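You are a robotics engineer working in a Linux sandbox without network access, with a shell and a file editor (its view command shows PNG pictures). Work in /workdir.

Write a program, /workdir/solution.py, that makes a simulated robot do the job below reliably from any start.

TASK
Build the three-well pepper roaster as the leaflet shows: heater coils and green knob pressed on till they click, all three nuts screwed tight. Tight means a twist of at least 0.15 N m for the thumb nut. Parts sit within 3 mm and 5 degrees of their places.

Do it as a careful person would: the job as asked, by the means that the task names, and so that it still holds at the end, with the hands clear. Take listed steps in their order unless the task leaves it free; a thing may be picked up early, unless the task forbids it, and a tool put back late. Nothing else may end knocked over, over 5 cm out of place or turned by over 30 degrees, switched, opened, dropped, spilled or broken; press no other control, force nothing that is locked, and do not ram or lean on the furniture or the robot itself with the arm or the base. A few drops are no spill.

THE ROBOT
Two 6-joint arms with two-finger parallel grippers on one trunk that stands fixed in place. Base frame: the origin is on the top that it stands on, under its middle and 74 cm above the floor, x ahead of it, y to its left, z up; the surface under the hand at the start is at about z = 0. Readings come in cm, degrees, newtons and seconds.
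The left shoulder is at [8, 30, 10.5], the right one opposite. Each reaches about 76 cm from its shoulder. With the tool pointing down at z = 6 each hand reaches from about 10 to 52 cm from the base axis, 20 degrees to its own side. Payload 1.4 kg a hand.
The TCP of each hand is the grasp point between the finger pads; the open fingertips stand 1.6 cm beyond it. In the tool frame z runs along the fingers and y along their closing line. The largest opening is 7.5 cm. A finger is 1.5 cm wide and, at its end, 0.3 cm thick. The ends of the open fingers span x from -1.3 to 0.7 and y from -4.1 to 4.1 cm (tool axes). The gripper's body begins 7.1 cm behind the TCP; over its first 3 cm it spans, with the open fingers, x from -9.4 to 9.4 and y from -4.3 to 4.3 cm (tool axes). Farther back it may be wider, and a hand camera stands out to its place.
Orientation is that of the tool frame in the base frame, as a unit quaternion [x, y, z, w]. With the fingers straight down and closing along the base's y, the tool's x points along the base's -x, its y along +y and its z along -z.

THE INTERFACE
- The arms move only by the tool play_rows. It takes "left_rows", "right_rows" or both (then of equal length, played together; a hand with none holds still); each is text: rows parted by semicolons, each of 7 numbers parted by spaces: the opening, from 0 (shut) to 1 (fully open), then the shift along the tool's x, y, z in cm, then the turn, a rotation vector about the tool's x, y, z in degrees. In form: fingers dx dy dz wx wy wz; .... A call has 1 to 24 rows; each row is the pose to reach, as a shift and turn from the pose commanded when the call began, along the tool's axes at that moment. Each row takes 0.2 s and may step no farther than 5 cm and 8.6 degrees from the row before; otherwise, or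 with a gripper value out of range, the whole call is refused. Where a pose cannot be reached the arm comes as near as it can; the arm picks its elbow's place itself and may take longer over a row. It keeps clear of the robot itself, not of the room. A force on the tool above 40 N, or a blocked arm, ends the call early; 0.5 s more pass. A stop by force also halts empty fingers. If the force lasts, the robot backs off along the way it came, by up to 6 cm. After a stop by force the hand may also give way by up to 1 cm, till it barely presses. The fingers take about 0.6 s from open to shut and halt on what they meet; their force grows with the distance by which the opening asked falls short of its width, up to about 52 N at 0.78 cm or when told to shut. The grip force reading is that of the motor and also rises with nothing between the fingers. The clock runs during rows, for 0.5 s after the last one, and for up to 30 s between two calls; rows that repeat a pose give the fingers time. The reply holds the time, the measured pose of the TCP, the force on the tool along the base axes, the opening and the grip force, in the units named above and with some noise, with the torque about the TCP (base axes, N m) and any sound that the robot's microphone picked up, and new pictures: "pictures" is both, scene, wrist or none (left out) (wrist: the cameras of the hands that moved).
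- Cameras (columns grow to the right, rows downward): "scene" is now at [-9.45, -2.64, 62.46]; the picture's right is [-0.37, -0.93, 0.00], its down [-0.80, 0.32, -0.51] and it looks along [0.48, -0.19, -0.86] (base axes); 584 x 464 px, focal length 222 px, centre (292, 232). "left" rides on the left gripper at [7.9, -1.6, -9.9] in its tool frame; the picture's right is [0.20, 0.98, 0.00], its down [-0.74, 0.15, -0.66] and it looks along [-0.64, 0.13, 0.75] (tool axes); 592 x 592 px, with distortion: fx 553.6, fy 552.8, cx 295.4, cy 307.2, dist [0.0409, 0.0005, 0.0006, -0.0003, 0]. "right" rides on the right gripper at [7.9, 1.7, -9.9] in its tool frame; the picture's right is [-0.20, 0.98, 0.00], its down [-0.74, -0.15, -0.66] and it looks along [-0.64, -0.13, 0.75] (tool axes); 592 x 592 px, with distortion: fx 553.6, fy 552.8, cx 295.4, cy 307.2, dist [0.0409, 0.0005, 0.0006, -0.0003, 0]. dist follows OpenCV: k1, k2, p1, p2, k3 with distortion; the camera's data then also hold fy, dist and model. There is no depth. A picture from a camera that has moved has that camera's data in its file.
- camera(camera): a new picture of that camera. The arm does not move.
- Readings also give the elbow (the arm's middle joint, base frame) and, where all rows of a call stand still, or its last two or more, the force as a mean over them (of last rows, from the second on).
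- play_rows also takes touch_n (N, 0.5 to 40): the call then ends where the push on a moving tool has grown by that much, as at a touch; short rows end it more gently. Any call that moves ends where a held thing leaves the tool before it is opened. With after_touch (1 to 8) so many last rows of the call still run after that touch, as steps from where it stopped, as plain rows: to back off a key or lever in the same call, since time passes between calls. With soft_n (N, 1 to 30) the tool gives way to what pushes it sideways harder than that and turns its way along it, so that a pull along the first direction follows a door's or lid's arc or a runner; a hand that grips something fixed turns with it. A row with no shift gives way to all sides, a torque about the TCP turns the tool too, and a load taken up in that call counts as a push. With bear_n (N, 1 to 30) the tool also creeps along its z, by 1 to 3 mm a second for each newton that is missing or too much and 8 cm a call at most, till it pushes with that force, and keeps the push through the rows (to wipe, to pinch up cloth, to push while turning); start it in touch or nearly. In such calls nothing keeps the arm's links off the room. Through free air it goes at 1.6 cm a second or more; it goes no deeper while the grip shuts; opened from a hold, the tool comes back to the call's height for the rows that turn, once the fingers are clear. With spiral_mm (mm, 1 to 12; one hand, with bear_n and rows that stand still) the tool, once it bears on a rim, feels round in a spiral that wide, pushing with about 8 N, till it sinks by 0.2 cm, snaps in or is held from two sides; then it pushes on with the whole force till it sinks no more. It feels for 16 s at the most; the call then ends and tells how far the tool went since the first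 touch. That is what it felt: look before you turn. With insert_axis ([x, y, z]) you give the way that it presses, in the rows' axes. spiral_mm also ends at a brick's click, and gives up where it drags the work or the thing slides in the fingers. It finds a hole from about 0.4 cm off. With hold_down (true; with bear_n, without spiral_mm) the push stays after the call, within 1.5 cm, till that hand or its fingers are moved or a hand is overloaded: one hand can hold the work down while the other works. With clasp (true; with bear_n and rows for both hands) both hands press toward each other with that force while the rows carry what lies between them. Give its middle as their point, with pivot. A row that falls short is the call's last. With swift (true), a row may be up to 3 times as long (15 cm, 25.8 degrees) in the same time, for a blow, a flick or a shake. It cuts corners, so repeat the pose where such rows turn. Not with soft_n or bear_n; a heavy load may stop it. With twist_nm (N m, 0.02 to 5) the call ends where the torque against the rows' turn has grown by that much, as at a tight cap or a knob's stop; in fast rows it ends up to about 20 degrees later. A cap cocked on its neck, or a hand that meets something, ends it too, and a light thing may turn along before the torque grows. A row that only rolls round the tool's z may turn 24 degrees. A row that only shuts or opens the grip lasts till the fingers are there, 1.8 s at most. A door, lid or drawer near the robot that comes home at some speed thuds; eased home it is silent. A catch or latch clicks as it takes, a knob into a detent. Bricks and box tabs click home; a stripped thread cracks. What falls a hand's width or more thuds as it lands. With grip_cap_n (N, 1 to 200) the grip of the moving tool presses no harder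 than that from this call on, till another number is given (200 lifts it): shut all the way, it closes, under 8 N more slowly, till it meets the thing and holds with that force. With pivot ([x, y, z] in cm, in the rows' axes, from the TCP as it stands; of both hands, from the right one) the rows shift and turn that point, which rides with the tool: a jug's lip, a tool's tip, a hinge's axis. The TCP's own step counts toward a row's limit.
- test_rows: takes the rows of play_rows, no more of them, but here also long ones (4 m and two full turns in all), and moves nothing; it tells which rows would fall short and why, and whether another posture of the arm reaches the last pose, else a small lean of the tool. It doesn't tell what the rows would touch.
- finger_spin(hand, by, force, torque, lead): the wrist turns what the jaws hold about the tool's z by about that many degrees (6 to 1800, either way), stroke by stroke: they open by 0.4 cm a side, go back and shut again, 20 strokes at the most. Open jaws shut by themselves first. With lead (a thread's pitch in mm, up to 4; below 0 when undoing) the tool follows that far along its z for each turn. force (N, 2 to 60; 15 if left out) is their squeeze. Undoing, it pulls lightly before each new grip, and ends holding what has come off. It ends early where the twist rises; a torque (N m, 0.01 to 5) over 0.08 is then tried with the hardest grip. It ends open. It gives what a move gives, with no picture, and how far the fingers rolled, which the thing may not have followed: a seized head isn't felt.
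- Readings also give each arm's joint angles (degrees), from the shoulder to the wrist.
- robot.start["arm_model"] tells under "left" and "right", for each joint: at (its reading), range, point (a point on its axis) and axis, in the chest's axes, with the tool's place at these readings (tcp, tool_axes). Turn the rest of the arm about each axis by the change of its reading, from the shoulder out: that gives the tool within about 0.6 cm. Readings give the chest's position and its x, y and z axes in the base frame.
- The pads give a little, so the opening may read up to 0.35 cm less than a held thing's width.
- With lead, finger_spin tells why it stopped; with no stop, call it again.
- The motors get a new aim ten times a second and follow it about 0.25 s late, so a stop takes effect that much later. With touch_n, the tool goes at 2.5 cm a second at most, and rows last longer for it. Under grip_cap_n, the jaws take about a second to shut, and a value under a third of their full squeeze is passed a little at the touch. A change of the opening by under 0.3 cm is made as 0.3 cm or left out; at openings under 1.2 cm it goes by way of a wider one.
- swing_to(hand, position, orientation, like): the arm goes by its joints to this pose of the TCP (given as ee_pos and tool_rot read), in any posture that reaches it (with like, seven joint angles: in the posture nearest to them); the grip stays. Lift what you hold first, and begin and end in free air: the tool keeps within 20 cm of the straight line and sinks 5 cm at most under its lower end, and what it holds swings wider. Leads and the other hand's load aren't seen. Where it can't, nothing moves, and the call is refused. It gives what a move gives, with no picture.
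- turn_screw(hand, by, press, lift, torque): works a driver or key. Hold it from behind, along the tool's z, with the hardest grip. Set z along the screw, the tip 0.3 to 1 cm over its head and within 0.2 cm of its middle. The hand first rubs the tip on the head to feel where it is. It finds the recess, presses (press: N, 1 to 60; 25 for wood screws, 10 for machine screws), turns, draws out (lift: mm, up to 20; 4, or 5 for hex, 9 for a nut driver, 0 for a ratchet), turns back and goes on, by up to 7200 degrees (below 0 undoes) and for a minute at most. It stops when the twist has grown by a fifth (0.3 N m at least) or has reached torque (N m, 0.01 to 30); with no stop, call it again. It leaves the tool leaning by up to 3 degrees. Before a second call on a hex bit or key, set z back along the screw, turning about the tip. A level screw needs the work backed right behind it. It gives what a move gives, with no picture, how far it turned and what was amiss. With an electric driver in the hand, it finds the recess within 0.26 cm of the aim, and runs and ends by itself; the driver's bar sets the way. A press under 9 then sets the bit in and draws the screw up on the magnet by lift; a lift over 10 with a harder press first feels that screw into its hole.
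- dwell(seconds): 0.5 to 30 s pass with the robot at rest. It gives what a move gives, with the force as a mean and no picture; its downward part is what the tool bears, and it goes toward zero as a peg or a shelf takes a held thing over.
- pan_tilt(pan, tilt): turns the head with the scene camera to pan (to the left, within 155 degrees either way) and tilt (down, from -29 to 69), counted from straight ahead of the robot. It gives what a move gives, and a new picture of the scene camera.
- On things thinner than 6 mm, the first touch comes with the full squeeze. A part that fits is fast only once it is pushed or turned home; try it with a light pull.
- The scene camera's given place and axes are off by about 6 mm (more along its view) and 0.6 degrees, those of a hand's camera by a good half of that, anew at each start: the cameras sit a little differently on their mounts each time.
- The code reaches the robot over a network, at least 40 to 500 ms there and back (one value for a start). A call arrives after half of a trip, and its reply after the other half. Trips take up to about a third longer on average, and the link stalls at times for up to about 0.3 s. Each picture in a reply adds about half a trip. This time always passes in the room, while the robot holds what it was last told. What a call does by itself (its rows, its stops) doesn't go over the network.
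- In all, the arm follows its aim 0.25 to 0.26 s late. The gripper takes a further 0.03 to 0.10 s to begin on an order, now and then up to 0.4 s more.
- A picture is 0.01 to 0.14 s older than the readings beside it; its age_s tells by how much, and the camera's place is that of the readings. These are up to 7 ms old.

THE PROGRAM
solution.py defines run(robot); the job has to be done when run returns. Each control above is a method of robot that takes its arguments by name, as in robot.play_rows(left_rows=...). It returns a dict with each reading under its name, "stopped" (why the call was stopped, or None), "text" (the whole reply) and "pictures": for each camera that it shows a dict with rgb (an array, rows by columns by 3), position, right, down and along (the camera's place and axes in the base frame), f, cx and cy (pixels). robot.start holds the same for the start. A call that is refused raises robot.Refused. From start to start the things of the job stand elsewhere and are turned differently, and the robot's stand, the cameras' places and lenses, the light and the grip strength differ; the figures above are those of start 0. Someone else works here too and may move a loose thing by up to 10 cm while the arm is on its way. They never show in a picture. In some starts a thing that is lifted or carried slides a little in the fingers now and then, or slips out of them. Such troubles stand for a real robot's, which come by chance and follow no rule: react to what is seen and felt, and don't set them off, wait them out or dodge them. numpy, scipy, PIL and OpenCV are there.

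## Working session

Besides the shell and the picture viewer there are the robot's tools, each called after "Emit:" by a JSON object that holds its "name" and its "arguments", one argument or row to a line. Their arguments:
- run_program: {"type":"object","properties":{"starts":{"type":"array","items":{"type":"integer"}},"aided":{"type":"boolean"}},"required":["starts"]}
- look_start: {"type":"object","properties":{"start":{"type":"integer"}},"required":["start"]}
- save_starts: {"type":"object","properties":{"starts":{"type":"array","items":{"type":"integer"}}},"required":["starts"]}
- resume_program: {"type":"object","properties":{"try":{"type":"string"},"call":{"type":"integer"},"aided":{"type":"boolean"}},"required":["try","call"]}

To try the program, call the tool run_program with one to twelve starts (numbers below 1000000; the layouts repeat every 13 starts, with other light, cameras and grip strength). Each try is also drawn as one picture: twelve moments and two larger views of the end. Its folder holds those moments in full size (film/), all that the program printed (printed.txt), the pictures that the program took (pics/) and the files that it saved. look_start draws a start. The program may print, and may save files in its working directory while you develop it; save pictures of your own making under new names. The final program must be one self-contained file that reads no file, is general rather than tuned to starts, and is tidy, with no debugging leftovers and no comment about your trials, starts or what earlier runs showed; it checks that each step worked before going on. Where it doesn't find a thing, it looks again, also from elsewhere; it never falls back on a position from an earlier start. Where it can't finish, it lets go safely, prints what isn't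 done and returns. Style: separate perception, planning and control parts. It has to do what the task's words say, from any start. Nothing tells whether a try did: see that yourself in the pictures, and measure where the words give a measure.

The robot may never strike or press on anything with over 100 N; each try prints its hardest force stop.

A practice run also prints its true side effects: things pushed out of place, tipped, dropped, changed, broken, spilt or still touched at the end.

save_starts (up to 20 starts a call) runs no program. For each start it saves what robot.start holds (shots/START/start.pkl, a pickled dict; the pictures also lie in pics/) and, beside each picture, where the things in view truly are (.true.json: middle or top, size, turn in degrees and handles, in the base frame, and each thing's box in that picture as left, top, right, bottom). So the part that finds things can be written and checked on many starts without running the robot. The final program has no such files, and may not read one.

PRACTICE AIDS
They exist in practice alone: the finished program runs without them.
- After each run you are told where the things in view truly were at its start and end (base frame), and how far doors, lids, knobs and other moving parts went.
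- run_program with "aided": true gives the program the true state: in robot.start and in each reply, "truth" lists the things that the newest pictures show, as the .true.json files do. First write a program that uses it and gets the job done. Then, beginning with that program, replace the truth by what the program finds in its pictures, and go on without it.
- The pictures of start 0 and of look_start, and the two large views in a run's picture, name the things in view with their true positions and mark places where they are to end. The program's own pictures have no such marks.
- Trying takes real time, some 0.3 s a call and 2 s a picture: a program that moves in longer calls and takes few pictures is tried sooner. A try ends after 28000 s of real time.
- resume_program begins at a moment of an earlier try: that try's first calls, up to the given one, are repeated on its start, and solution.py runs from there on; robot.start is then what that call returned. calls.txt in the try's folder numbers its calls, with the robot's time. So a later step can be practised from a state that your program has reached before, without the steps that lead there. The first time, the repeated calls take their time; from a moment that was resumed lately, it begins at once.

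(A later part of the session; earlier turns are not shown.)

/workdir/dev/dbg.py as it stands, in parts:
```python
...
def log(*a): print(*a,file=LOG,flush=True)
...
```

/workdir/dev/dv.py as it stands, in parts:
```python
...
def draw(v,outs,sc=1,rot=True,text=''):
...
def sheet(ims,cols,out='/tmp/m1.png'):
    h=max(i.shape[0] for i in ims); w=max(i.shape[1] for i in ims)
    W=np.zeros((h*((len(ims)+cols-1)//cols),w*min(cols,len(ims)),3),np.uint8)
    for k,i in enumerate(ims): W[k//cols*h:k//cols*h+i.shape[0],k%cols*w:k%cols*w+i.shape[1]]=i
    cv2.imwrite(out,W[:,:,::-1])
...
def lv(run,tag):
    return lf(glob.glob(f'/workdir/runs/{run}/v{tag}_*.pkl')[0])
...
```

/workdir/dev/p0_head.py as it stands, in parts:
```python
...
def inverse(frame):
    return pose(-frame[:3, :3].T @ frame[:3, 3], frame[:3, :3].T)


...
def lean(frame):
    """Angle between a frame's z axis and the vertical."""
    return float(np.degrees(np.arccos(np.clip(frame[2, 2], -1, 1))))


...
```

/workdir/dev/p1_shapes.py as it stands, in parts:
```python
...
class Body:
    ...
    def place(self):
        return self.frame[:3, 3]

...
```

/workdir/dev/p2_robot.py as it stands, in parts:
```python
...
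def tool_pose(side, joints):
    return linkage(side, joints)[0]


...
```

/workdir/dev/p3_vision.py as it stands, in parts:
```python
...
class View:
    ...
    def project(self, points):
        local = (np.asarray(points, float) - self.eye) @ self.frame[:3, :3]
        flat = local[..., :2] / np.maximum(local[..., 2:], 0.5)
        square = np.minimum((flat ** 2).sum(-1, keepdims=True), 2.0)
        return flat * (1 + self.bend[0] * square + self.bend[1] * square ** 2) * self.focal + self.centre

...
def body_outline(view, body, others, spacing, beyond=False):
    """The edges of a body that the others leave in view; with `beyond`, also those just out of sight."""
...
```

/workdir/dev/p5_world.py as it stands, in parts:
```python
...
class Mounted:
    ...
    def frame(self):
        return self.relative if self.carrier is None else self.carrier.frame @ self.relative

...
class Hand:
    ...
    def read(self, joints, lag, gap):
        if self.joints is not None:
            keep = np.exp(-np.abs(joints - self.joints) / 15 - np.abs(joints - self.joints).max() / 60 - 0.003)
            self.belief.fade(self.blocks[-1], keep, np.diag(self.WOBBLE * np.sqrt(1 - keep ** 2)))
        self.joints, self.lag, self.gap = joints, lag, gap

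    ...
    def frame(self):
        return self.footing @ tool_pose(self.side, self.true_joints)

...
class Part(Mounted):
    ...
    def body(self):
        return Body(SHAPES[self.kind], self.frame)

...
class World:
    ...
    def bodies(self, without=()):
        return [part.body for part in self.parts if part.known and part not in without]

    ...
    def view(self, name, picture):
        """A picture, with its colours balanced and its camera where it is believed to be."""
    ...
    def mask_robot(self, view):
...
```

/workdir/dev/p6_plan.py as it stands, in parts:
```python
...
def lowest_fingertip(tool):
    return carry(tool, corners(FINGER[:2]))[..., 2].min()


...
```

Emit:
{"name": "run_program", "arguments": {
  "starts": [3,5,13,14,15,17,19,20,21,22,23,24],
  "aided": false
}}

```text
start 3: the simulator could not run this start; take another

start 5: the simulator could not run this start; take another

start 13: the program ran to its end; ended at 2473 s after 837 calls; force stops 0; side effects: none; picture: runs/031_start13/film.png
truly, at the start (base frame, cm): roaster base middle [28.4, -25.0, 7.8], turned -90.0 degrees; clay well middle [48.3, -16.6, 5.6], turned -75.0 degrees; clay well middle [38.5, -0.8, 5.6], turned -93.0 degrees; clay well middle [38.9, 10.8, 5.6], turned -110.0 degrees; roaster shell middle [43.9, -48.7, 5.6], turned -88.0 degrees; roaster top plate middle [26.6, -68.1, 1.4], turned -58.0 degrees; well lid middle [10.6, -9.7, 1.6], turned -56.0 degrees; well lid middle [9.8, 1.8, 1.6], turned -70.0 degrees; well lid middle [14.1, 15.3, 1.6], turned -100.0 degrees; heater coil middle [33.7, -10.1, 3.7], turned -96.0 degrees; heater coil middle [28.5, 0.9, 3.7], turned -80.0 degrees; heater coil middle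 [28.8, 14.5, 3.7], turned -98.0 degrees; thumb nut middle [19.7, -36.8, 0.7], turned -115.0 degrees; green knob middle [19.2, -14.0, 0.9], turned -111.0 degrees; leaflet middle [65.3, -15.7, 13.3], turned -92.0 degrees
truly, at the end (base frame, cm): roaster base middle [28.4, -25.0, 7.8], turned -90.0 degrees; clay well middle [28.3, -20.9, 8.8], turned -31.0 degrees; clay well middle [28.2, -28.9, 8.8], turned -161.0 degrees; roaster shell middle [30.5, -25.0, 8.0], turned -35.0 degrees; roaster top plate middle [30.5, -24.9, 15.0], turned 30.0 degrees; well lid middle [28.2, -21.0, 15.3], turned -99.0 degrees; well lid middle [28.2, -28.9, 15.3], turned -133.0 degrees; well lid middle [35.1, -25.0, 15.3], turned -148.0 degrees; heater coil middle [35.1, -25.0, 6.9], turned -156.0 degrees; thumb nut middle [34.0, -18.9, 14.7], turned -46.0 degrees; thumb nut middle [23.5, -25.0, 14.7], turned -58.0 degrees; thumb nut middle [34.0, -31.0, 14.7], turned -25.0 degrees; green knob middle [19.0, -25.0, 3.1], turned -49.0 degrees
The roaster is built.
end call 837 t=2473 cpu=139

start 14: the program ran to its end; ended at 2724 s after 967 calls; force stops 0; side effects: none; picture: runs/031_start14/film.png
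truly, at the start (base frame, cm): roaster base middle [28.4, -15.0, 7.8], turned -90.0 degrees; clay well middle [42.5, 1.4, 5.6], turned -103.0 degrees; clay well middle [43.6, 11.3, 5.6], turned -101.0 degrees; clay well middle [38.6, 20.8, 5.6], turned -77.0 degrees; roaster shell middle [38.5, -40.3, 5.6], turned -109.0 degrees; roaster top plate middle [18.6, -54.0, 1.4], turned -68.0 degrees; well lid middle [14.7, 1.0, 1.6], turned -125.0 degrees; well lid middle [19.0, 11.0, 1.6], turned -99.0 degrees; well lid middle [10.8, 11.4, 1.6], turned -91.0 degrees; heater coil middle [28.4, 2.2, 3.7], turned -82.0 degrees; heater coil middle [31.4, 12.1, 3.7], turned -91.0 degrees; heater coil middle [29.2, 23.5, 3.7], turned -90.0 degrees; thumb nut middle [12.8, -16.1, 0.7], turned -78.0 degrees; thumb nut middle [13.9, -28.8, 0.7], turned -118.0 degrees; thumb nut middle [22.3, -33.5, 0.7], turned -109.0 degrees; green knob middle [13.5, -8.2, 0.9], turned -83.0 degrees
truly, at the end (base frame, cm): roaster base middle [28.4, -15.0, 7.8], turned -90.0 degrees; clay well middle [28.3, -18.9, 8.8], turned -72.0 degrees; clay well middle [35.1, -14.9, 8.8], turned -111.0 degrees; clay well middle [28.2, -10.9, 8.8], turned -121.0 degrees; roaster shell middle [30.5, -15.0, 8.0], turned -66.0 degrees; roaster top plate middle [30.6, -14.9, 15.0], turned 30.0 degrees; well lid middle [28.2, -11.0, 15.3], turned -158.0 degrees; well lid middle [28.2, -18.9, 15.3], turned -148.0 degrees; well lid middle [35.2, -14.9, 15.3], turned -150.0 degrees; heater coil middle [28.2, -19.0, 6.9], turned -137.0 degrees; heater coil middle [28.2, -11.0, 6.9], turned -142.0 degrees; heater coil middle [35.1, -15.0, 6.9], turned -137.0 degrees; thumb nut middle [23.5, -15.0, 14.7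], turned -69.0 degrees; thumb nut middle [34.0, -21.1, 14.7], turned 146.0 degrees; thumb nut middle [34.0, -8.9, 14.7], turned -50.0 degrees; green knob middle [19.0, -15.0, 3.1], turned -5.0 degrees
Setback: the right arm was stopped in row 13 (right hand): the held thing left the tool; the commanded pose is now the measured one.
Setback: the right arm was stopped in row 2 (right hand): the held thing left the tool; the commanded pose is now the measured one.
Setback: the right arm was stopped in row 1 (right hand): the held thing left the tool; the commanded pose is now the measured one.
Setback: the right arm was stopped in row 2 (right hand): the held thing left the tool; the commanded pose is now the measured one.
Setback: the fingers do not hold the nut.
Setback: the right arm was stopped in row 5 (right hand): the held thing left the tool; the commanded pose is now the measured one.
Setback: the fingers do not hold the nut.
Setback: the right arm was stopped in row 6 (right hand): the held thing left the tool; the commanded pose is now the measured one.
Setback: the base is not where it was.
Setback: the base is not where it was.
The roaster is built.
end call 967 t=2724 cpu=179

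start 15: the program ran to its end; ended at 2256 s after 839 calls; force stops 0; side effects: none; picture: runs/031_start15/film.png
truly, at the start (base frame, cm): roaster base middle [26.4, -24.6, 7.8], turned -92.0 degrees; clay well middle [42.5, -7.6, 5.6], turned -90.0 degrees; clay well middle [43.0, 1.7, 5.6], turned -109.0 degrees; clay well middle [38.4, 14.3, 5.6], turned -90.0 degrees; roaster shell middle [40.0, -48.7, 5.6], turned -105.0 degrees; roaster top plate middle [23.2, -64.6, 1.4], turned -57.0 degrees; well lid middle [20.9, -8.5, 1.6], turned -109.0 degrees; well lid middle [12.4, 2.0, 1.6], turned -102.0 degrees; well lid middle [11.6, 12.0, 1.6], turned -75.0 degrees; heater coil middle [32.3, -7.1, 3.7], turned -94.0 degrees; heater coil middle [33.9, 2.6, 3.7], turned -92.0 degrees; heater coil middle [28.9, 12.5, 3.7], turned -89.0 degrees; green knob middle [17.1, -17.1, 0.9], turned -87.0 degrees; leaflet middle [65.0, -20.7, 13.3], turned -95.0 degrees
truly, at the end (base frame, cm): roaster base middle [26.4, -24.6, 7.8], turned -92.0 degrees; clay well middle [26.2, -28.6, 8.8], turned -117.0 degrees; roaster shell middle [28.5, -24.7, 8.0], turned -53.0 degrees; roaster top plate middle [28.5, -24.7, 15.0], turned 148.0 degrees; well lid middle [26.4, -20.6, 15.3], turned -136.0 degrees; well lid middle [26.1, -28.5, 15.3], turned 178.0 degrees; well lid middle [33.2, -24.8, 15.3], turned -147.0 degrees; heater coil middle [33.1, -24.8, 6.9], turned 31.0 degrees; thumb nut middle [32.3, -18.7, 14.7], turned 178.0 degrees; thumb nut middle [31.8, -30.9, 14.7], turned -58.0 degrees; thumb nut middle [21.5, -24.4, 14.7], turned -54.0 degrees; green knob middle [17.0, -24.2, 3.1], turned -64.0 degrees
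The roaster is built.
end call 839 t=2256 cpu=165

start 17: the program ran to its end; ended at 2784 s after 1024 calls; force stops 0; side effects: none; picture: runs/031_start17/film.png
truly, at the start (base frame, cm): roaster base middle [30.0, 5.5, 7.8], turned -88.0 degrees; clay well middle [40.5, 22.3, 5.6], turned -86.0 degrees; clay well middle [38.0, 32.6, 5.6], turned -94.0 degrees; clay well middle [39.9, 43.9, 5.6], turned -70.0 degrees; roaster shell middle [40.6, -20.7, 5.6], turned -70.0 degrees; roaster top plate middle [27.5, -36.8, 1.4], turned -72.0 degrees; well lid middle [6.5, 12.6, 1.6], turned -66.0 degrees; well lid middle [20.4, 32.9, 1.6], turned -109.0 degrees; well lid middle [13.6, 41.5, 1.6], turned -91.0 degrees; heater coil middle [30.9, 21.1, 3.7], turned -97.0 degrees; heater coil middle [29.4, 30.8, 3.7], turned -92.0 degrees; thumb nut middle [13.5, 3.3, 0.7], turned -85.0 degrees; thumb nut middle [14.2, -3.5, 0.7], turned -116.0 degrees; thumb nut middle [12.1, -16.0, 0.7], turned -117.0 degrees; green knob middle [14.7, 14.5, 0.9], turned -103.0 degrees; leaflet middle [63.1, 15.9, 13.3], turned -85.0 degrees
truly, at the end (base frame, cm): roaster base middle [30.0, 5.5, 7.8], turned -88.0 degrees; roaster shell middle [32.1, 5.6, 8.0], turned -27.0 degrees; roaster top plate middle [32.1, 5.6, 15.0], turned 33.0 degrees; well lid middle [30.0, 1.6, 15.3], turned -123.0 degrees; well lid middle [36.7, 5.8, 15.3], turned 173.0 degrees; well lid middle [29.7, 9.4, 15.3], turned -136.0 degrees; thumb nut middle [25.1, 5.3, 14.7], turned -77.0 degrees; thumb nut middle [35.4, 11.8, 14.7], turned -90.0 degrees; thumb nut middle [35.9, -0.4, 14.7], turned -125.0 degrees; green knob middle [20.7, 5.1, 3.1], turned -148.0 degrees
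Setback: the left arm was stopped in row 8 (left hand): the held thing left the tool; the commanded pose is now the measured one.
Setback: the well is not where it was.
Setback: the base is not where it was.
Setback: the base is not where it was.
The roaster is built.
end call 1024 t=2784 cpu=227

start 19: the program ran to its end; ended at 2763 s after 884 calls; force stops 0; side effects: none; picture: runs/031_start19/film.png
truly, at the start (base frame, cm): roaster base middle [28.4, -15.0, 7.8], turned -90.0 degrees; clay well middle [44.9, -8.7, 5.6], turned -100.0 degrees; clay well middle [45.9, 9.3, 5.6], turned -124.0 degrees; clay well middle [42.7, 20.1, 5.6], turned -107.0 degrees; roaster shell middle [40.5, -38.1, 5.6], turned -89.0 degrees; roaster top plate middle [21.3, -54.7, 1.4], turned -63.0 degrees; well lid middle [26.7, -0.2, 1.6], turned -97.0 degrees; well lid middle [15.1, 1.8, 1.6], turned -95.0 degrees; well lid middle [11.2, 11.7, 1.6], turned -104.0 degrees; heater coil middle [36.3, 1.0, 3.7], turned -89.0 degrees; heater coil middle [27.9, 11.0, 3.7], turned -92.0 degrees; heater coil middle [28.2, 26.4, 3.7], turned -98.0 degrees; thumb nut middle [12.6, -17.2, 0.7], turned -68.0 degrees; thumb nut middle [26.2, -35.2, 0.7], turned -125.0 degrees; green knob middle [15.0, -10.3, 0.9], turned -108.0 degrees; leaflet middle [62.2, -26.7, 13.3], turned -92.0 degrees
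truly, at the end (base frame, cm): roaster base middle [28.4, -15.0, 7.8], turned -90.0 degrees; clay well middle [35.1, -15.0, 8.8], turned -118.0 degrees; clay well middle [28.2, -19.0, 8.8], turned -128.0 degrees; clay well middle [28.2, -11.1, 8.8], turned -156.0 degrees; roaster shell middle [30.5, -15.0, 8.0], turned -35.0 degrees; roaster top plate middle [30.5, -15.0, 15.0], turned 150.0 degrees; well lid middle [28.2, -11.0, 15.3], turned -78.0 degrees; well lid middle [35.1, -15.0, 15.3], turned -143.0 degrees; well lid middle [28.2, -18.9, 15.3], turned -164.0 degrees; heater coil middle [35.1, -15.0, 6.9], turned -167.0 degrees; thumb nut middle [34.0, -21.1, 14.7], turned -90.0 degrees; thumb nut middle [34.0, -8.9, 14.7], turned -79.0 degrees; thumb nut middle [23.5, -15.0, 14.7], turned 27.0 degrees; green knob middle [19.0, -15.0, 3.1], turned -47.0 degrees
Setback: the well is not where it was.
Setback: the base is not where it was.
The roaster is built.
end call 884 t=2762 cpu=164

start 20: the program ran to its end; ended at 2977 s after 963 calls; force stops 0; side effects: none; picture: runs/031_start20/film.png
truly, at the start (base frame, cm): roaster base middle [28.4, -25.0, 7.8], turned -90.0 degrees; clay well middle [40.2, -8.4, 5.6], turned -107.0 degrees; clay well middle [37.9, 2.2, 5.6], turned -95.0 degrees; clay well middle [39.5, 12.6, 5.6], turned -117.0 degrees; roaster shell middle [39.0, -50.4, 5.6], turned -97.0 degrees; roaster top plate middle [21.3, -61.7, 1.4], turned -86.0 degrees; well lid middle [16.2, -8.8, 1.6], turned -114.0 degrees; well lid middle [17.9, 2.2, 1.6], turned -101.0 degrees; well lid middle [9.8, 13.2, 1.6], turned -90.0 degrees; heater coil middle [28.3, -8.4, 3.7], turned -88.0 degrees; heater coil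 middle [28.6, 1.2, 3.7], turned -82.0 degrees; heater coil middle [29.8, 16.6, 3.7], turned -103.0 degrees; green knob middle [13.7, -21.5, 0.9], turned -108.0 degrees; leaflet middle [60.5, -16.0, 13.3], turned -101.0 degrees
truly, at the end (base frame, cm): roaster base middle [28.4, -25.0, 7.8], turned -90.0 degrees; clay well middle [28.2, -29.0, 8.8], turned -129.0 degrees; clay well middle [35.1, -24.9, 8.8], turned -118.0 degrees; clay well middle [28.2, -20.9, 8.8], turned -145.0 degrees; roaster shell middle [30.5, -25.0, 8.0], turned -40.0 degrees; roaster top plate middle [30.6, -25.0, 15.0], turned 30.0 degrees; well lid middle [28.1, -28.9, 15.3], turned -174.0 degrees; well lid middle [35.1, -24.9, 15.3], turned -161.0 degrees; well lid middle [28.2, -21.0, 15.3], turned -177.0 degrees; heater coil middle [28.2, -29.0, 6.9], turned -54.0 degrees; thumb nut middle [23.5, -25.0, 14.7], turned -32.0 degrees; thumb nut middle [34.0, -31.0, 14.7], turned 166.0 degrees; thumb nut middle [34.0, -18.9, 14.7], turned -4.0 degrees; green knob middle [19.0, -25.0, 3.1], turned -62.0 degrees
Setback: the right arm was stopped in row 6 (right hand): the held thing left the tool; the commanded pose is now the measured one.
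Setback: the nut is not where it was.
Setback: a nut is not to be found.
The roaster is built.
end call 963 t=2976 cpu=265

start 21: the program ran to its end; ended at 2176 s after 809 calls; force stops 0; side effects: none; picture: runs/031_start21/film.png
truly, at the start (base frame, cm): roaster base middle [32.6, 5.5, 7.8], turned -91.0 degrees; clay well middle [41.4, 21.9, 5.6], turned -86.0 degrees; clay well middle [37.9, 29.9, 5.6], turned -96.0 degrees; clay well middle [47.8, 34.8, 5.6], turned -101.0 degrees; roaster shell middle [34.1, -16.4, 5.6], turned -87.0 degrees; roaster top plate middle [22.1, -31.3, 1.4], turned -86.0 degrees; well lid middle [18.2, 23.4, 1.6], turned -72.0 degrees; well lid middle [16.4, 32.8, 1.6], turned -78.0 degrees; well lid middle [14.8, 42.6, 1.6], turned -76.0 degrees; heater coil middle [29.4, 20.6, 3.7], turned -92.0 degrees; heater coil middle [28.7, 30.7, 3.7], turned -105.0 degrees; heater coil middle [32.5, 43.6, 3.7], turned -60.0 degrees; thumb nut middle [17.6, -7.1, 0.7], turned -77.0 degrees; thumb nut middle [12.7, -8.1, 0.7], turned -80.0 degrees; thumb nut middle [7.5, -10.5, 0.7], turned -73.0 degrees; green knob middle [15.4, 3.6, 0.9], turned -110.0 degrees
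truly, at the end (base frame, cm): roaster base middle [32.6, 5.5, 7.8], turned -91.0 degrees; clay well middle [32.6, 9.5, 8.8], turned -68.0 degrees; clay well middle [32.4, 1.5, 8.8], turned -147.0 degrees; roaster shell middle [34.7, 5.4, 8.0], turned -67.0 degrees; roaster top plate middle [34.7, 5.5, 15.0], turned -91.0 degrees; well lid middle [32.3, 1.5, 15.3], turned -124.0 degrees; well lid middle [32.5, 9.5, 15.3], turned -34.0 degrees; well lid middle [39.3, 5.3, 15.3], turned -119.0 degrees; thumb nut middle [38.3, 11.5, 14.7], turned -53.0 degrees; thumb nut middle [38.1, -0.6, 14.7], turned -110.0 degrees; thumb nut middle [27.7, 5.6, 14.7], turned -97.0 degrees; green knob middle [23.2, 5.7, 3.1], turned -144.0 degrees
The roaster is built.
end call 809 t=2176 cpu=154

start 22: the program ran to its end; ended at 2634 s after 945 calls; force stops 0; side effects: none; picture: runs/031_start22/film.png
truly, at the start (base frame, cm): roaster base middle [27.1, -24.7, 7.8], turned -90.0 degrees; clay well middle [42.7, -10.4, 5.6], turned -90.0 degrees; clay well middle [38.6, 2.0, 5.6], turned -71.0 degrees; clay well middle [40.7, 15.0, 5.6], turned -59.0 degrees; roaster shell middle [36.5, -49.0, 5.6], turned -98.0 degrees; roaster top plate middle [18.0, -65.8, 1.4], turned -103.0 degrees; well lid middle [7.6, -15.1, 1.6], turned -119.0 degrees; well lid middle [18.2, 2.1, 1.6], turned -118.0 degrees; well lid middle [20.4, 12.5, 1.6], turned -103.0 degrees; heater coil middle [33.5, -8.0, 3.7], turned -82.0 degrees; heater coil middle [28.8, 3.0, 3.7], turned -87.0 degrees; heater coil middle [30.6, 14.7, 3.7], turned -97.0 degrees; thumb nut middle [16.0, -46.5, 0.7], turned -113.0 degrees; green knob middle [18.3, -18.8, 0.9], turned -117.0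 degrees; leaflet middle [59.9, -18.2, 13.3], turned -94.0 degrees
truly, at the end (base frame, cm): roaster base middle [27.1, -24.7, 7.8], turned -90.0 degrees; clay well middle [26.9, -28.7, 8.8], turned -100.0 degrees; clay well middle [26.9, -20.8, 8.8], turned -89.0 degrees; roaster shell middle [29.1, -24.7, 8.0], turned -40.0 degrees; roaster top plate middle [29.2, -24.7, 15.0], turned 30.0 degrees; well lid middle [33.9, -24.7, 15.3], turned -157.0 degrees; well lid middle [27.0, -28.7, 15.3], turned 179.0 degrees; well lid middle [27.0, -20.7, 15.3], turned -148.0 degrees; heater coil middle [26.9, -20.7, 6.9], turned -104.0 degrees; thumb nut middle [32.6, -18.7, 14.7], turned 176.0 degrees; thumb nut middle [32.7, -30.8, 14.7], turned -51.0 degrees; thumb nut middle [22.2, -24.7, 14.7], turned -54.0 degrees; green knob middle [17.7, -24.7, 3.1], turned -108.0 degrees
Setback: the nut is not where it was.
Setback: the nut is not where it was.
The roaster is built.
end call 945 t=2634 cpu=215

start 23: the program ran to its end; ended at 2572 s after 873 calls; force stops 0; side effects: none; picture: runs/031_start23/film.png
truly, at the start (base frame, cm): roaster base middle [28.5, -14.0, 7.8], turned -90.0 degrees; clay well middle [47.5, -9.8, 5.6], turned -103.0 degrees; clay well middle [43.1, 8.2, 5.6], turned -93.0 degrees; clay well middle [45.9, 18.4, 5.6], turned -81.0 degrees; roaster shell middle [38.8, -37.6, 5.6], turned -82.0 degrees; roaster top plate middle [21.7, -54.4, 1.4], turned -61.0 degrees; well lid middle [9.5, -8.7, 1.6], turned -65.0 degrees; well lid middle [19.3, 3.0, 1.6], turned -64.0 degrees; well lid middle [15.4, 23.8, 1.6], turned -96.0 degrees; heater coil middle [29.7, 1.4, 3.7], turned -81.0 degrees; heater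 coil middle [33.1, 11.0, 3.7], turned -98.0 degrees; heater coil middle [33.2, 24.1, 3.7], turned -109.0 degrees; thumb nut middle [24.7, -32.3, 0.7], turned -84.0 degrees; thumb nut middle [16.3, -28.9, 0.7], turned -72.0 degrees; thumb nut middle [22.9, -27.8, 0.7], turned -69.0 degrees; green knob middle [18.0, -6.0, 0.9], turned -98.0 degrees
truly, at the end (base frame, cm): roaster base middle [28.5, -14.0, 7.8], turned -90.0 degrees; clay well middle [35.2, -14.1, 8.8], turned -108.0 degrees; clay well middle [28.4, -18.0, 8.8], turned -59.0 degrees; clay well middle [28.3, -10.1, 8.8], turned -127.0 degrees; roaster shell middle [30.7, -14.1, 8.0], turned -29.0 degrees; roaster top plate middle [30.7, -14.1, 15.0], turned 30.0 degrees; well lid middle [28.4, -18.0, 15.3], turned -115.0 degrees; well lid middle [35.3, -14.0, 15.3], turned -99.0 degrees; well lid middle [28.4, -10.2, 15.3], turned -59.0 degrees; heater coil middle [28.3, -18.0, 6.9], turned -177.0 degrees; heater coil middle [35.2, -14.0, 6.9], turned -165.0 degrees; thumb nut middle [23.6, -14.1, 14.7], turned -27.0 degrees; thumb nut middle [34.1, -8.0, 14.7], turned 116.0 degrees; thumb nut middle [34.1, -20.1, 14.7], turned -63.0 degrees; green knob middle [19.1, -14.1, 3.1], turned -42.0 degrees
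Setback: something beside the coil has been moved.
The roaster is built.
end call 873 t=2572 cpu=164

start 24: the program ran to its end; ended at 2601 s after 936 calls; force stops 0; side effects: none; picture: runs/031_start24/film.png
truly, at the start (base frame, cm): roaster base middle [30.3, 5.8, 7.8], turned -89.0 degrees; clay well middle [43.1, 21.6, 5.6], turned -78.0 degrees; clay well middle [41.8, 30.8, 5.6], turned -84.0 degrees; clay well middle [38.5, 39.0, 5.6], turned -99.0 degrees; roaster shell middle [38.2, -16.1, 5.6], turned -92.0 degrees; roaster top plate middle [35.5, -35.5, 1.4], turned -68.0 degrees; well lid middle [8.1, 13.1, 1.6], turned -70.0 degrees; well lid middle [20.5, 24.8, 1.6], turned -97.0 degrees; well lid middle [17.8, 43.8, 1.6], turned -112.0 degrees; heater coil middle [30.7, 20.7, 3.7], turned -91.0 degrees; heater coil middle [31.6, 29.8, 3.7], turned -98.0 degrees; thumb nut middle [25.4, -12.3, 0.7], turned -86.0 degrees; thumb nut middle [8.8, -2.3, 0.7], turned -68.0 degrees; thumb nut middle [23.0, -19.3, 0.7], turned -57.0 degrees; green knob middle [13.6, 4.3, 0.9], turned -101.0 degrees; leaflet middle [65.8, 12.4, 13.3], turned -91.0 degrees
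truly, at the end (base frame, cm): roaster base middle [30.3, 5.8, 7.8], turned -89.0 degrees; roaster shell middle [32.5, 5.9, 8.0], turned -71.0 degrees; roaster top plate middle [32.4, 5.9, 15.0], turned 31.0 degrees; well lid middle [37.0, 6.0, 15.3], turned -45.0 degrees; well lid middle [30.2, 1.8, 15.3], turned -152.0 degrees; well lid middle [30.1, 9.7, 15.3], turned 130.0 degrees; thumb nut middle [25.4, 5.7, 14.7], turned -84.0 degrees; thumb nut middle [36.1, -0.1, 14.7], turned 153.0 degrees; thumb nut middle [35.8, 12.0, 14.7], turned -28.0 degrees; green knob middle [20.9, 5.6, 3.1], turned -165.0 degrees
Setback: the well is not where it was.
Setback: the base is not where it was.
Setback: the base is not where it was.
The roaster is built.
end call 936 t=2601 cpu=187
```

```bash
cd /workdir/runs; ls 031_start14 | grep -v "^v\|^ck"; for s in 13 14 15 17 19 20 21 22 23 24; do echo "== $s snaps $(grep -c 'heard:.*snap' 031_start$s/log.txt) other: $(grep -o 'heard: [a-z ,]*' 031_start$s/log.txt | grep -v snap | sort | uniq -c | tr '\n' ' ')"; grep -B1 "CHECKPOINT tight" 031_start$s/log.txt | head -0; python - <<E
import re
L=open('031_start$s/log.txt').read().split('\n'); last=None
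for l in L:
    if 'stroke' in l: last=l
    if 'CHECKPOINT tight' in l: print('  ',last.strip()[:150])
E
done
```

```text
calls.txt
film
film.png
log.txt
pics
plays.pkl
printed.txt
solution.py
== 13 snaps 4 other: 
   stroke 21 105 free 0.08 [0.14 0.35] h 0.02
   stroke 16 135 free 0.09 [0.31] h 0.01
   stroke 16 135 free 0.09 [0.25] h 0.02
== 14 snaps 4 other: 
   stroke 0 120 free 0.15 [0.38] h 0.01
   stroke 0 123 free 0.15 [0.36] h -0.01
   stroke 0 132 free 0.15 [0.35] h -0.03
== 15 snaps 4 other: 
   stroke 24 93 free 0.08 [0.42] h 0.02
   stroke 17 132 free 0.07 [0.38] h 0.00
   stroke 16 135 free 0.06 [0.38] h 0.03
== 17 snaps 4 other: 
   stroke 18 126 free 0.09 [0.41] h 0.04
   stroke 17 129 free 0.09 [0.33] h 0.02
   stroke 16 135 free 0.07 [0.38] h 0.02
== 19 snaps 4 other: 
   stroke 18 123 free 0.08 [0.3] h -0.01
   stroke 19 114 free 0.07 [0.18 0.32] h 0.04
   stroke 18 126 free 0.08 [0.46] h 0.05
== 20 snaps 4 other: 
   stroke 18 123 free 0.08 [0.58] h 0.05
   stroke 24 90 free 0.08 [0.31] h 0.05
   stroke 18 123 free 0.07 [0.35] h 0.04
== 21 snaps 4 other: 
   stroke 18 123 free 0.08 [0.34] h 0.03
   stroke 16 135 free 0.09 [0.36] h 0.04
   stroke 16 135 free 0.09 [0.3] h 0.02
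== 22 snaps 4 other: 
   stroke 23 96 free 0.08 [0.42] h 0.04
   stroke 18 123 free 0.09 [0.46] h 0.03
   stroke 18 123 free 0.08 [0.34] h -0.00
== 23 snaps 4 other: 
   stroke 18 126 free 0.09 [0.4] h 0.03
   stroke 18 120 free 0.09 [0.24 0.37] h 0.03
   stroke 17 135 free 0.09 [0.5] h 0.01
== 24 snaps 4 other: 
   stroke 17 129 free 0.07 [0.3] h 0.00
   stroke 16 135 free 0.07 [0.14 0.27] h 0.03
   stroke 17 129 free 0.08 [0.19 0.15 0.39] h 0.03
```

```bash
cd /workdir/runs; grep -v "_left \|_right \|_scene \| ease \| stroke\|push " 031_start14/log.txt | cut -c1-190 | awk '/pick nut/{f=1} f' | head -120
```

```text
[304 t=930] pick nut [ 13.09 -15.63] right pitch 21 yaw 14 roll 0 merit 2.5 1.8
  [315] picked gap 2.17 [ 0.    0.   -0.    0.04 -0.25  0.08]
   [326] sink nut gate 1.6 True from [0.02 0.03 1.95] to [-0.02  0.07  0.61 -0.02  0.14  0.32] 
  [329] fitted [-0.01 -0.01  0.6 ] lean 0.0 
CHECKPOINT nut329 call 329 t 1019.2
  [433 t=1290] stopped in row 13 (right hand): the held thing left the tool; the commanded pose is now the measured one
  [433 t=1290] recover [(0.0, [22.8, -14.6, 16.8])]
the right arm was stopped in row 13 (right hand): the held thing left the tool; the commanded pose is now the measured one
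CHECKPOINT trouble433 call 433 t 1290.0
  [443 t=1315] right hand out of reach, approached as far as the arm can: row 1 (row 1: the arm can't take that pose from this posture; short by 0.0 cm and 3.0 degrees)
CHECKPOINT tight444 call 444 t 1316.4
[445 t=1316] pick nut [ 22.63 -32.99] right pitch 21 yaw -42 roll 0 merit 2.7 1.9
  [456] picked gap 2.15 [-0.09  0.   -0.02  0.01  0.31  0.04]
   [470] sink nut gate 1.6 True from [ 0.01 -0.01  1.96] to [ 0.06  0.02  0.54 -0.3  -0.08  0.04] 
  [473] fitted [-0.02  0.01  0.59] lean 0.0 
CHECKPOINT nut473 call 473 t 1406.4
  [524 t=1530] stopped in row 2 (right hand): the held thing left the tool; the commanded pose is now the measured one
  [524 t=1530] recover [(0.0, [34.5, -9.2, 17.2])]
the right arm was stopped in row 2 (right hand): the held thing left the tool; the commanded pose is now the measured one
CHECKPOINT trouble524 call 524 t 1530.4
  [539 t=1566] stopped in row 1 (right hand): the held thing left the tool; the commanded pose is now the measured one
  [539 t=1566] recover [(0.0, [34.6, -9.1, 17.3])]
the right arm was stopped in row 1 (right hand): the held thing left the tool; the commanded pose is now the measured one
CHECKPOINT trouble539 call 539 t 1566.3
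  [572 t=1646] stopped in row 2 (right hand): the held thing left the tool; the commanded pose is now the measured one
  [572 t=1646] recover [(0.0, [34.7, -9.2, 17.1])]
the right arm was stopped in row 2 (right hand): the held thing left the tool; the commanded pose is now the measured one
CHECKPOINT trouble572 call 572 t 1646.5
  [601 t=1722] recover [(0.0, [34.6, -9.3, 17.2])]
the fingers do not hold the nut
CHECKPOINT trouble601 call 601 t 1721.8
  [631 t=1796] stopped in row 5 (right hand): the held thing left the tool; the commanded pose is now the measured one
  [631 t=1796] recover [(0.0, [34.3, -9.3, 16.8])]
the right arm was stopped in row 5 (right hand): the held thing left the tool; the commanded pose is now the measured one
CHECKPOINT trouble631 call 631 t 1795.9
  [643 t=1830] right hand out of reach, approached as far as the arm can: row 1 (row 1: the arm can't take that pose from this posture; short by 0.0 cm and 3.0 degrees)
CHECKPOINT tight645 call 645 t 1832.0
[646 t=1832] pick nut [ 14.24 -28.31] right pitch -28 yaw -37 roll 0 merit 2.2 1.4
  [656] picked gap 2.15 [-0.02 -0.   -0.01  0.08 -0.27 -0.15]
   [666] sink nut gate 1.6 True from [-0.04  0.    1.94] to [ 0.03  0.01  0.58 -0.13 -0.07  0.14] 
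  [669] fitted [ 0.02 -0.01  0.64] lean 0.0 
CHECKPOINT nut669 call 669 t 1897.3
  [772 t=2157] recover [(0.0, [34.3, -21.2, 17.1])]
the fingers do not hold the nut
CHECKPOINT trouble772 call 772 t 2156.9
  [796 t=2221] stopped in row 6 (right hand): the held thing left the tool; the commanded pose is now the measured one
  [796 t=2221] recover [(0.0, [33.8, -21.3, 16.8])]
the right arm was stopped in row 6 (right hand): the held thing left the tool; the commanded pose is now the measured one
CHECKPOINT trouble796 call 796 t 2220.8
  [808 t=2255] right hand out of reach, approached as far as the arm can: row 1 (row 1: the arm can't take that pose from this posture; short by 0.0 cm and 3.0 degrees)
CHECKPOINT tight809 call 809 t 2256.0
[810 t=2256] pick lid [10.96 11.75] right pitch 21 yaw 89 roll 0 merit 2.8 2.2
  [820] picked gap 1.65 [ 0.36  0.01  0.45 -0.29  0.85  0.11]
   [835] sink lid gate 0.7 True from [-0.02 -0.    1.04] to [ 0.02  0.09 -0.04  0.16  0.06  0.13] 
  [838] fitted [0.02 0.06 0.02] lean 0.1 
CHECKPOINT lid838 call 838 t 2350.5
[839 t=2350] pick lid [14.98  1.4 ] right pitch 21 yaw 76 roll 0 merit 2.8 2.2
  [849] picked gap 1.65 [-0.01  0.01 -0.01 -0.27 -0.06  0.01]
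   [860] sink lid gate 0.7 True from [ 0.02 -0.03  1.09] to [-0.04  0.14 -0.07  0.02  0.09  0.15] 
  [863] fitted [-0.01  0.04  0.  ] lean 0.1 
CHECKPOINT lid863 call 863 t 2424.0
[864 t=2424] pick lid [19.2  11.34] right pitch 21 yaw 74 roll 0 merit 2.8 2.2
  [875] picked gap 1.68 [-0.13  0.01 -0.03 -0.09 -0.16 -0.01]
   [883] sink lid gate 0.7 True from [-0.   -0.02  1.04] to [ 0.05  0.04 -0.03  0.11 -0.04  0.11] 
  [886] fitted [0.01 0.03 0.  ] lean 0.1 
CHECKPOINT lid886 call 886 t 2487.3
[887 t=2487] pick knob [13.83 -7.7 ] right pitch -20 yaw 74 roll 0 merit 2.8 1.5
  [898] picked gap 2.52 [ 0.03 -0.01  0.2   0.09  0.52 -0.07]
  [903 t=2542] recover [(2.52, [19.0, -14.3, 6.8])]
the base is not where it was
CHECKPOINT trouble903 call 903 t 2541.9
  [913 t=2574] recover [(2.52, [19.2, -14.2, 6.5])]
the base is not where it was
CHECKPOINT trouble913 call 913 t 2573.8
  [928] put down knob [12.97 -0.95  0.79] tilt 0
CHECKPOINT down928 call 928 t 2616.2
  [931] look_at [12.97 -0.95  0.79] True []
  [931] identify knob True [12.97 -1.26  0.79] tilt 0 axis -39 
[931 t=2620] pick knob [12.97 -1.26] right pitch -28 yaw 18 roll 0 merit 2.6 1.3
  [943] picked gap 2.55 [ 0.06 -0.   -0.03  0.1   0.11 -0.1 ]
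   [955] sink knob gate 0.9 True from [0.03 0.04 1.29] to [-0.12  0.02  0.12 -0.2   0.29  0.1 ] 
  [959 t=2705] heard: snap
  [963] fitted [-0.01 -0.03  0.  ] lean 0.0 
CHECKPOINT knob963 call 963 t 2711.1
end call 967 t=2724 cpu=179
CHECKPOINT end call 967 t 2723.9
```

View /workdir/runs/031_start14/film.png

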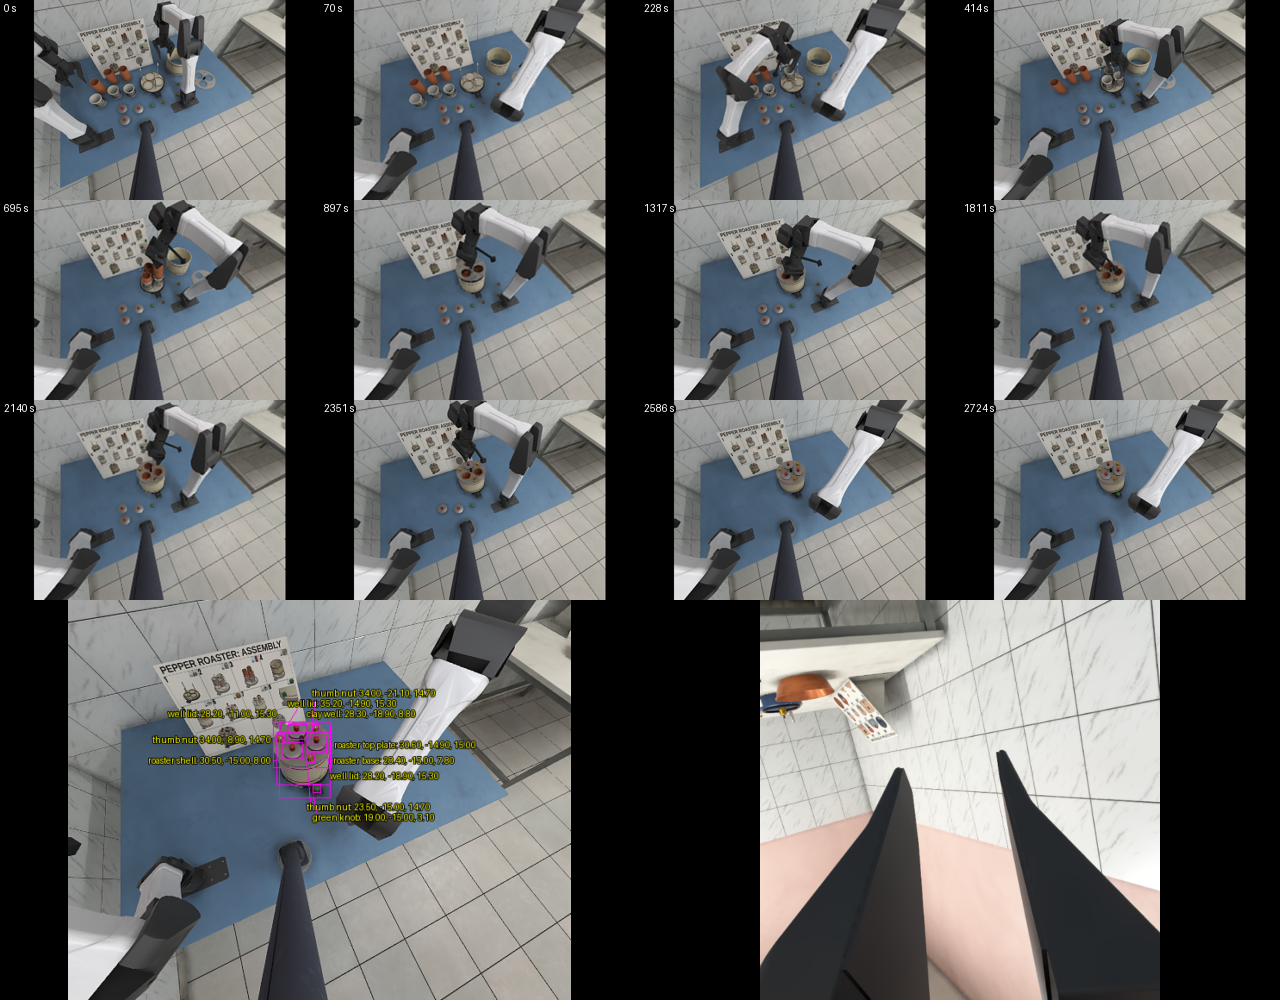

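```bash
cd /workdir/dev; sed -n '/CHECKPOINT nut473/,/trouble601/p' ../runs/031_start14/log.txt | grep -v "_left \|_scene " | grep -v "_right \(plate\|shell\|base\|well\|coil\)" | cut -c1-150 | head -70; python - <<'E'
from dv import *
P=pickle.load(open('/workdir/runs/031_start14/plays.pkl','rb'))
for n,side,load,aims,j,F,tw,gap,gf in P:
    if 500<=n<=525 or 425<=n<=433: print(n,'z read %.2f aim %.2f'%(tool_pose(side,j)[2,3],tool_pose(side,aims[-1])[2,3]),F,tw,gap,gf)
E
```

```text
CHECKPOINT nut473 call 473 t 1406.4
     475_right nut 0.79/87 [ 0.   -0.03  0.01  0.01 -0.01 -0.02]
    [476] ease right miss 0.38 [ 0.07  0.86  0.1   0.4  -0.5   0.04] F [-1.  -0.7 -2. ]
    [477] ease right miss 0.11 [ 0.14 -0.22 -0.01 -0.15  0.16  0.42] F [-0.3 -1.  -1.8]
     479_right nut 0.73/93 [ 0.01 -0.01  0.01  0.05 -0.01 -0.01]
    stroke 0 123 free 0.06 [0.] h 0.59
    stroke 1 123 free 0.08 [0.03] h 0.56
    stroke 2 123 free 0.06 [-0.02] h 0.53
     498_right nut 0.70/88 [ 0.01 -0.02  0.01  0.04 -0.   -0.01]
    stroke 3 123 free 0.07 [0.01] h 0.49
    stroke 4 123 free 0.07 [0.03] h 0.46
    stroke 5 123 free 0.08 [0.] h 0.42
     517_right nut 0.68/85 [-0.   -0.01  0.02  0.04 -0.01 -0.  ]
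    stroke 6 123 free 0.07 [0.] h 0.40
  [524 t=1530] stopped in row 2 (right hand): the held thing left the tool; the commanded pose is now the measured one
  [524 t=1530] recover [(0.0, [34.5, -9.2, 17.2])]
the right arm was stopped in row 2 (right hand): the held thing left the tool; the commanded pose is now the measured one
CHECKPOINT trouble524 call 524 t 1530.4
     528_right nut 0.80/88 [-0.02  0.   -0.    0.04  0.04  0.03]
    [529] ease right miss 0.09 [-0.09 -0.14  0.23 -0.02 -0.02  0.74] F [-0.4  0.7 -1.2]
     531_right nut 0.70/88 [ 0.   -0.02  0.01  0.06 -0.01 -0.01]
    stroke 0 123 free 0.09 [0.] h 0.35
  [539 t=1566] stopped in row 1 (right hand): the held thing left the tool; the commanded pose is now the measured one
  [539 t=1566] recover [(0.0, [34.6, -9.1, 17.3])]
the right arm was stopped in row 1 (right hand): the held thing left the tool; the commanded pose is now the measured one
CHECKPOINT trouble539 call 539 t 1566.3
     543_right nut 0.81/89 [-0.01  0.01 -0.    0.    0.01  0.02]
    [544] ease right miss 0.05 [ 0.06  0.08 -0.12  0.03  0.03 -0.03] F [ 1.3  1.2 -0.3]
     546_right nut 0.72/90 [ 0.   -0.01  0.01  0.04 -0.02 -0.  ]
    stroke 0 123 free 0.07 [0.] h 0.31
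    stroke 1 123 free 0.09 [0.02] h 0.28
    stroke 2 123 free 0.07 [0.] h 0.25
     565_right nut 0.73/91 [ 0.   -0.01  0.02  0.05  0.03 -0.  ]
    stroke 3 123 free 0.08 [0.01] h 0.22
  [572 t=1646] stopped in row 2 (right hand): the held thing left the tool; the commanded pose is now the measured one
  [572 t=1646] recover [(0.0, [34.7, -9.2, 17.1])]
the right arm was stopped in row 2 (right hand): the held thing left the tool; the commanded pose is now the measured one
CHECKPOINT trouble572 call 572 t 1646.5
     576_right nut 0.84/92 [-0.01  0.   -0.   -0.01  0.03  0.02]
    [577] ease right miss 0.26 [ 0.1   0.15  0.69 -0.25  0.02  0.04] F [ 0.4  0.4 -0.6]
    [578] ease right miss 0.20 [-0.12 -0.2  -0.44  0.16  0.01 -0.17] F [-0.4  0.1 -0.2]
    [579] ease right miss 0.13 [-0.08 -0.16 -0.35  0.22 -0.11  0.15] F [-1.7 -2.3 -2.3]
     581_right nut 0.74/91 [ 0.01 -0.02  0.02  0.07 -0.   -0.01]
    stroke 0 123 free 0.09 [0.] h 0.18
    stroke 1 123 free 0.07 [-0.03] h 0.15
    stroke 2 123 free 0.08 [0.] h 0.11
     600_right nut 0.78/92 [ 0.01 -0.02  0.01  0.04  0.03 -0.02]
  [601 t=1722] recover [(0.0, [34.6, -9.3, 17.2])]
the fingers do not hold the nut
CHECKPOINT trouble601 call 601 t 1721.8
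425 z read 16.83 aim 17.00 [-2.8  0.  -0.1] -0.05 2.15 58.3
426 z read 16.86 aim 16.51 [2.5 0.5 4.1] 0.07 2.15 57.9
427 z read 16.73 aim 16.67 [-1.9 -4.1  0.2] 0.06 2.17 19.4
428 z read 16.72 aim 16.67 [-1.1 -2.  -1. ] 0.08 3.98 0.2
429 z read 16.89 aim 17.00 [-3.5 -0.7 -3.3] -0.04 3.98 0.1
430 z read 16.89 aim 17.00 [-3.5  0.1 -2.8] -0.09 3.98 0.0
431 z read 16.89 aim 17.00 [-0.3  0.   0. ] -0.02 2.12 57.8
432 z read 16.90 aim 16.49 [ 3.7 -0.3  4.4] 0.08 2.1 58.1
500 z read 17.51 aim 16.71 [4.  1.7 7. ] 0.07 2.1 57.9
501 z read 17.35 aim 16.64 [-3.  -3.5  0.1] 0.09 2.12 19.0
502 z read 17.26 aim 16.64 [-3.1 -2.8 -3.1] 0.05 4.03 0.0
504 z read 17.36 aim 17.07 [-4.9 -1.9 -2.8] -0.05 4.03 0.1
505 z read 17.40 aim 17.07 [-6.4 -2.1  0.3] -0.1 2.1 58.1
506 z read 17.43 aim 16.71 [3.  1.3 5.6] 0.1 2.1 57.9
507 z read 17.28 aim 16.63 [-2.1 -4.2  0. ] 0.08 2.15 19.4
508 z read 17.08 aim 16.63 [-2.8 -4.6 -3.1] 0.06 4.05 0.0
510 z read 17.36 aim 17.04 [-4.9 -1.7 -3.4] -0.06 4.05 0.0
511 z read 17.46 aim 17.04 [-3.7 -1.4  0.2] -0.08 2.1 58.0
512 z read 17.47 aim 16.68 [3.1 0.6 5.3] 0.08 2.1 57.7
513 z read 17.25 aim 16.59 [-3.2 -3.7  0.1] 0.09 2.12 19.4
514 z read 17.21 aim 16.59 [-2.1 -2.4 -1.3] 0.05 4.03 0.0
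516 z read 17.31 aim 17.00 [-5.5 -1.9 -3.9] -0.07 4.03 0.1
517 z read 17.31 aim 17.00 [-6.3 -1.8 -4.1] -0.05 4.03 0.0
518 z read 17.35 aim 17.00 [-4.8 -2.3  0. ] -0.09 2.1 58.1
519 z read 17.37 aim 16.62 [4.4 1.8 6. ] 0.07 2.1 57.8
520 z read 17.21 aim 16.55 [-3.5 -2.9 -0.6] 0.06 2.15 19.2
521 z read 17.15 aim 16.55 [-2.2 -3.3 -2.1] 0.03 4.05 0.0
523 z read 17.35 aim 16.97 [-5.  -2.4 -3.5] -0.07 4.05 0.1
525 z read 17.80 aim 17.77 [-0.7 -0.2  0.2] 0.0 1.8 0.0
```

```bash
cd /workdir/dev; python - <<'E'
from dv import *
ims=[]
for run,tag in [('031_start14','479'),('031_start14','517'),('031_start14','600'),('031_start14','430'),('031_start13',None),('031_start19',None),('031_start21',None),('031_start23',None)]:
    if tag is None:
        import re
        L=open('/workdir/runs/%s/log.txt'%run).read(); tag=re.findall(r'(\d+)_\w+ nut .*\n(?:.*\n){0,3}?\s+stroke 15 ',L)[1]
    d=lv(run,tag); W=d['world']; v=W.view(d['name'],d['picture']); W.mask_robot(v); h=W.hands[d['name']]
    p=min([p for p in W.parts if p.kind=='nut'],key=lambda p:np.linalg.norm(p.place-h.frame[:3,3]))
    print(run,tag,'nut z %.2f tip z %.2f'%(p.place[2],lowest_fingertip(h.frame)),'lean %.0f'%(180-lean(h.frame)),h.lag,(inverse(h.frame)@p.frame)[:3,3])
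    im=draw(v,[body_outline(v,p.body,W.bodies([p]),4)],1,rot=False); c=v.project(p.body.middle); im=cv2.resize(cv2.getRectSubPix(im,(240,240),tuple(map(float,c))),(330,330),interpolation=cv2.INTER_CUBIC); ims.append(np.ascontiguousarray(im[::-1,::-1]))
sheet(ims,4)
E
cat p2_robot.py | sed -n 1,200p | grep -n "FRICTION\|STIFFNESS\|TIP\|FINGER =" -A2 | head -50
```

```text
031_start14 479 nut z 14.59 tip z 15.34 lean 21 [ 0.34 -1.22  0.66 -0.56  0.95  0.69] [ 0.3  -0.11  2.51]
031_start14 517 nut z 14.39 tip z 15.07 lean 21 [ 0.49 -1.1   0.66 -0.5   0.95  0.55] [ 0.35 -0.15  2.43]
031_start14 600 nut z 14.08 tip z 14.90 lean 21 [-0.02 -0.92  0.53 -0.31  0.48  0.38] [ 0.23 -0.06  2.62]
031_start14 430 nut z 14.02 tip z 14.63 lean 21 [ 0.26 -0.61  0.66 -0.38  0.86  0.58] [ 0.22 -0.09  2.4 ]
031_start13 574 nut z 14.05 tip z 14.61 lean 14 [ 0.27 -1.08  1.2  -1.02  0.66  0.67] [ 0.12 -0.06  2.3 ]
031_start19 582 nut z 14.16 tip z 14.53 lean 21 [ 0.42 -0.6   0.9  -1.    0.74  0.74] [0.28 0.05 2.12]
031_start21 552 nut z 14.07 tip z 14.61 lean 28 [-0.55 -0.5   0.54 -0.45 -0.9  -0.58] [ 0.5  -0.08  2.25]
031_start23 592 nut z 14.12 tip z 14.59 lean 14 [ 0.17 -0.67  0.8  -0.48  0.32  0.22] [ 0.09 -0.13  2.21]
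85:STIFFNESS = np.radians([80.0, 80.0, 80.0, 10.0, 10.0, 10.0])
86:FRICTION = np.array([0.33, 0.7, 0.85, 0.9, 0.8, 0.7])
87-
88-
--
91:    return -force * np.degrees(joint_twists(side, joints, point)[2]) / 100 / STIFFNESS
92-
93-
94:WIDEST, TIP = 7.5, 1.6
95-# A finger's cross sections in the tool frame: z, front x, back x, inner and outer y beyond half the gap.
96:FINGER = np.array([(1.6, 0.6, -0.54, -0.06, 0.19), (0.6, 0.58, -1.7, 0.0, 0.42), (-0.6, 0.53, -2.71, 0.06, 0.62),
97-                   (-2.6, 0.54, -4.48, 0.19, 1.41), (-4.8, 0.6, -9.0, 0.31, 2.27), (-6.3, 0.6, -9.9, 0.38, 2.83)])
98-HOUSING = np.array([(-6.35, 0.9, -10.0, -4.0, 4.0), (-8.5, 0.9, -10.0, -4.0, 4.0)])
```

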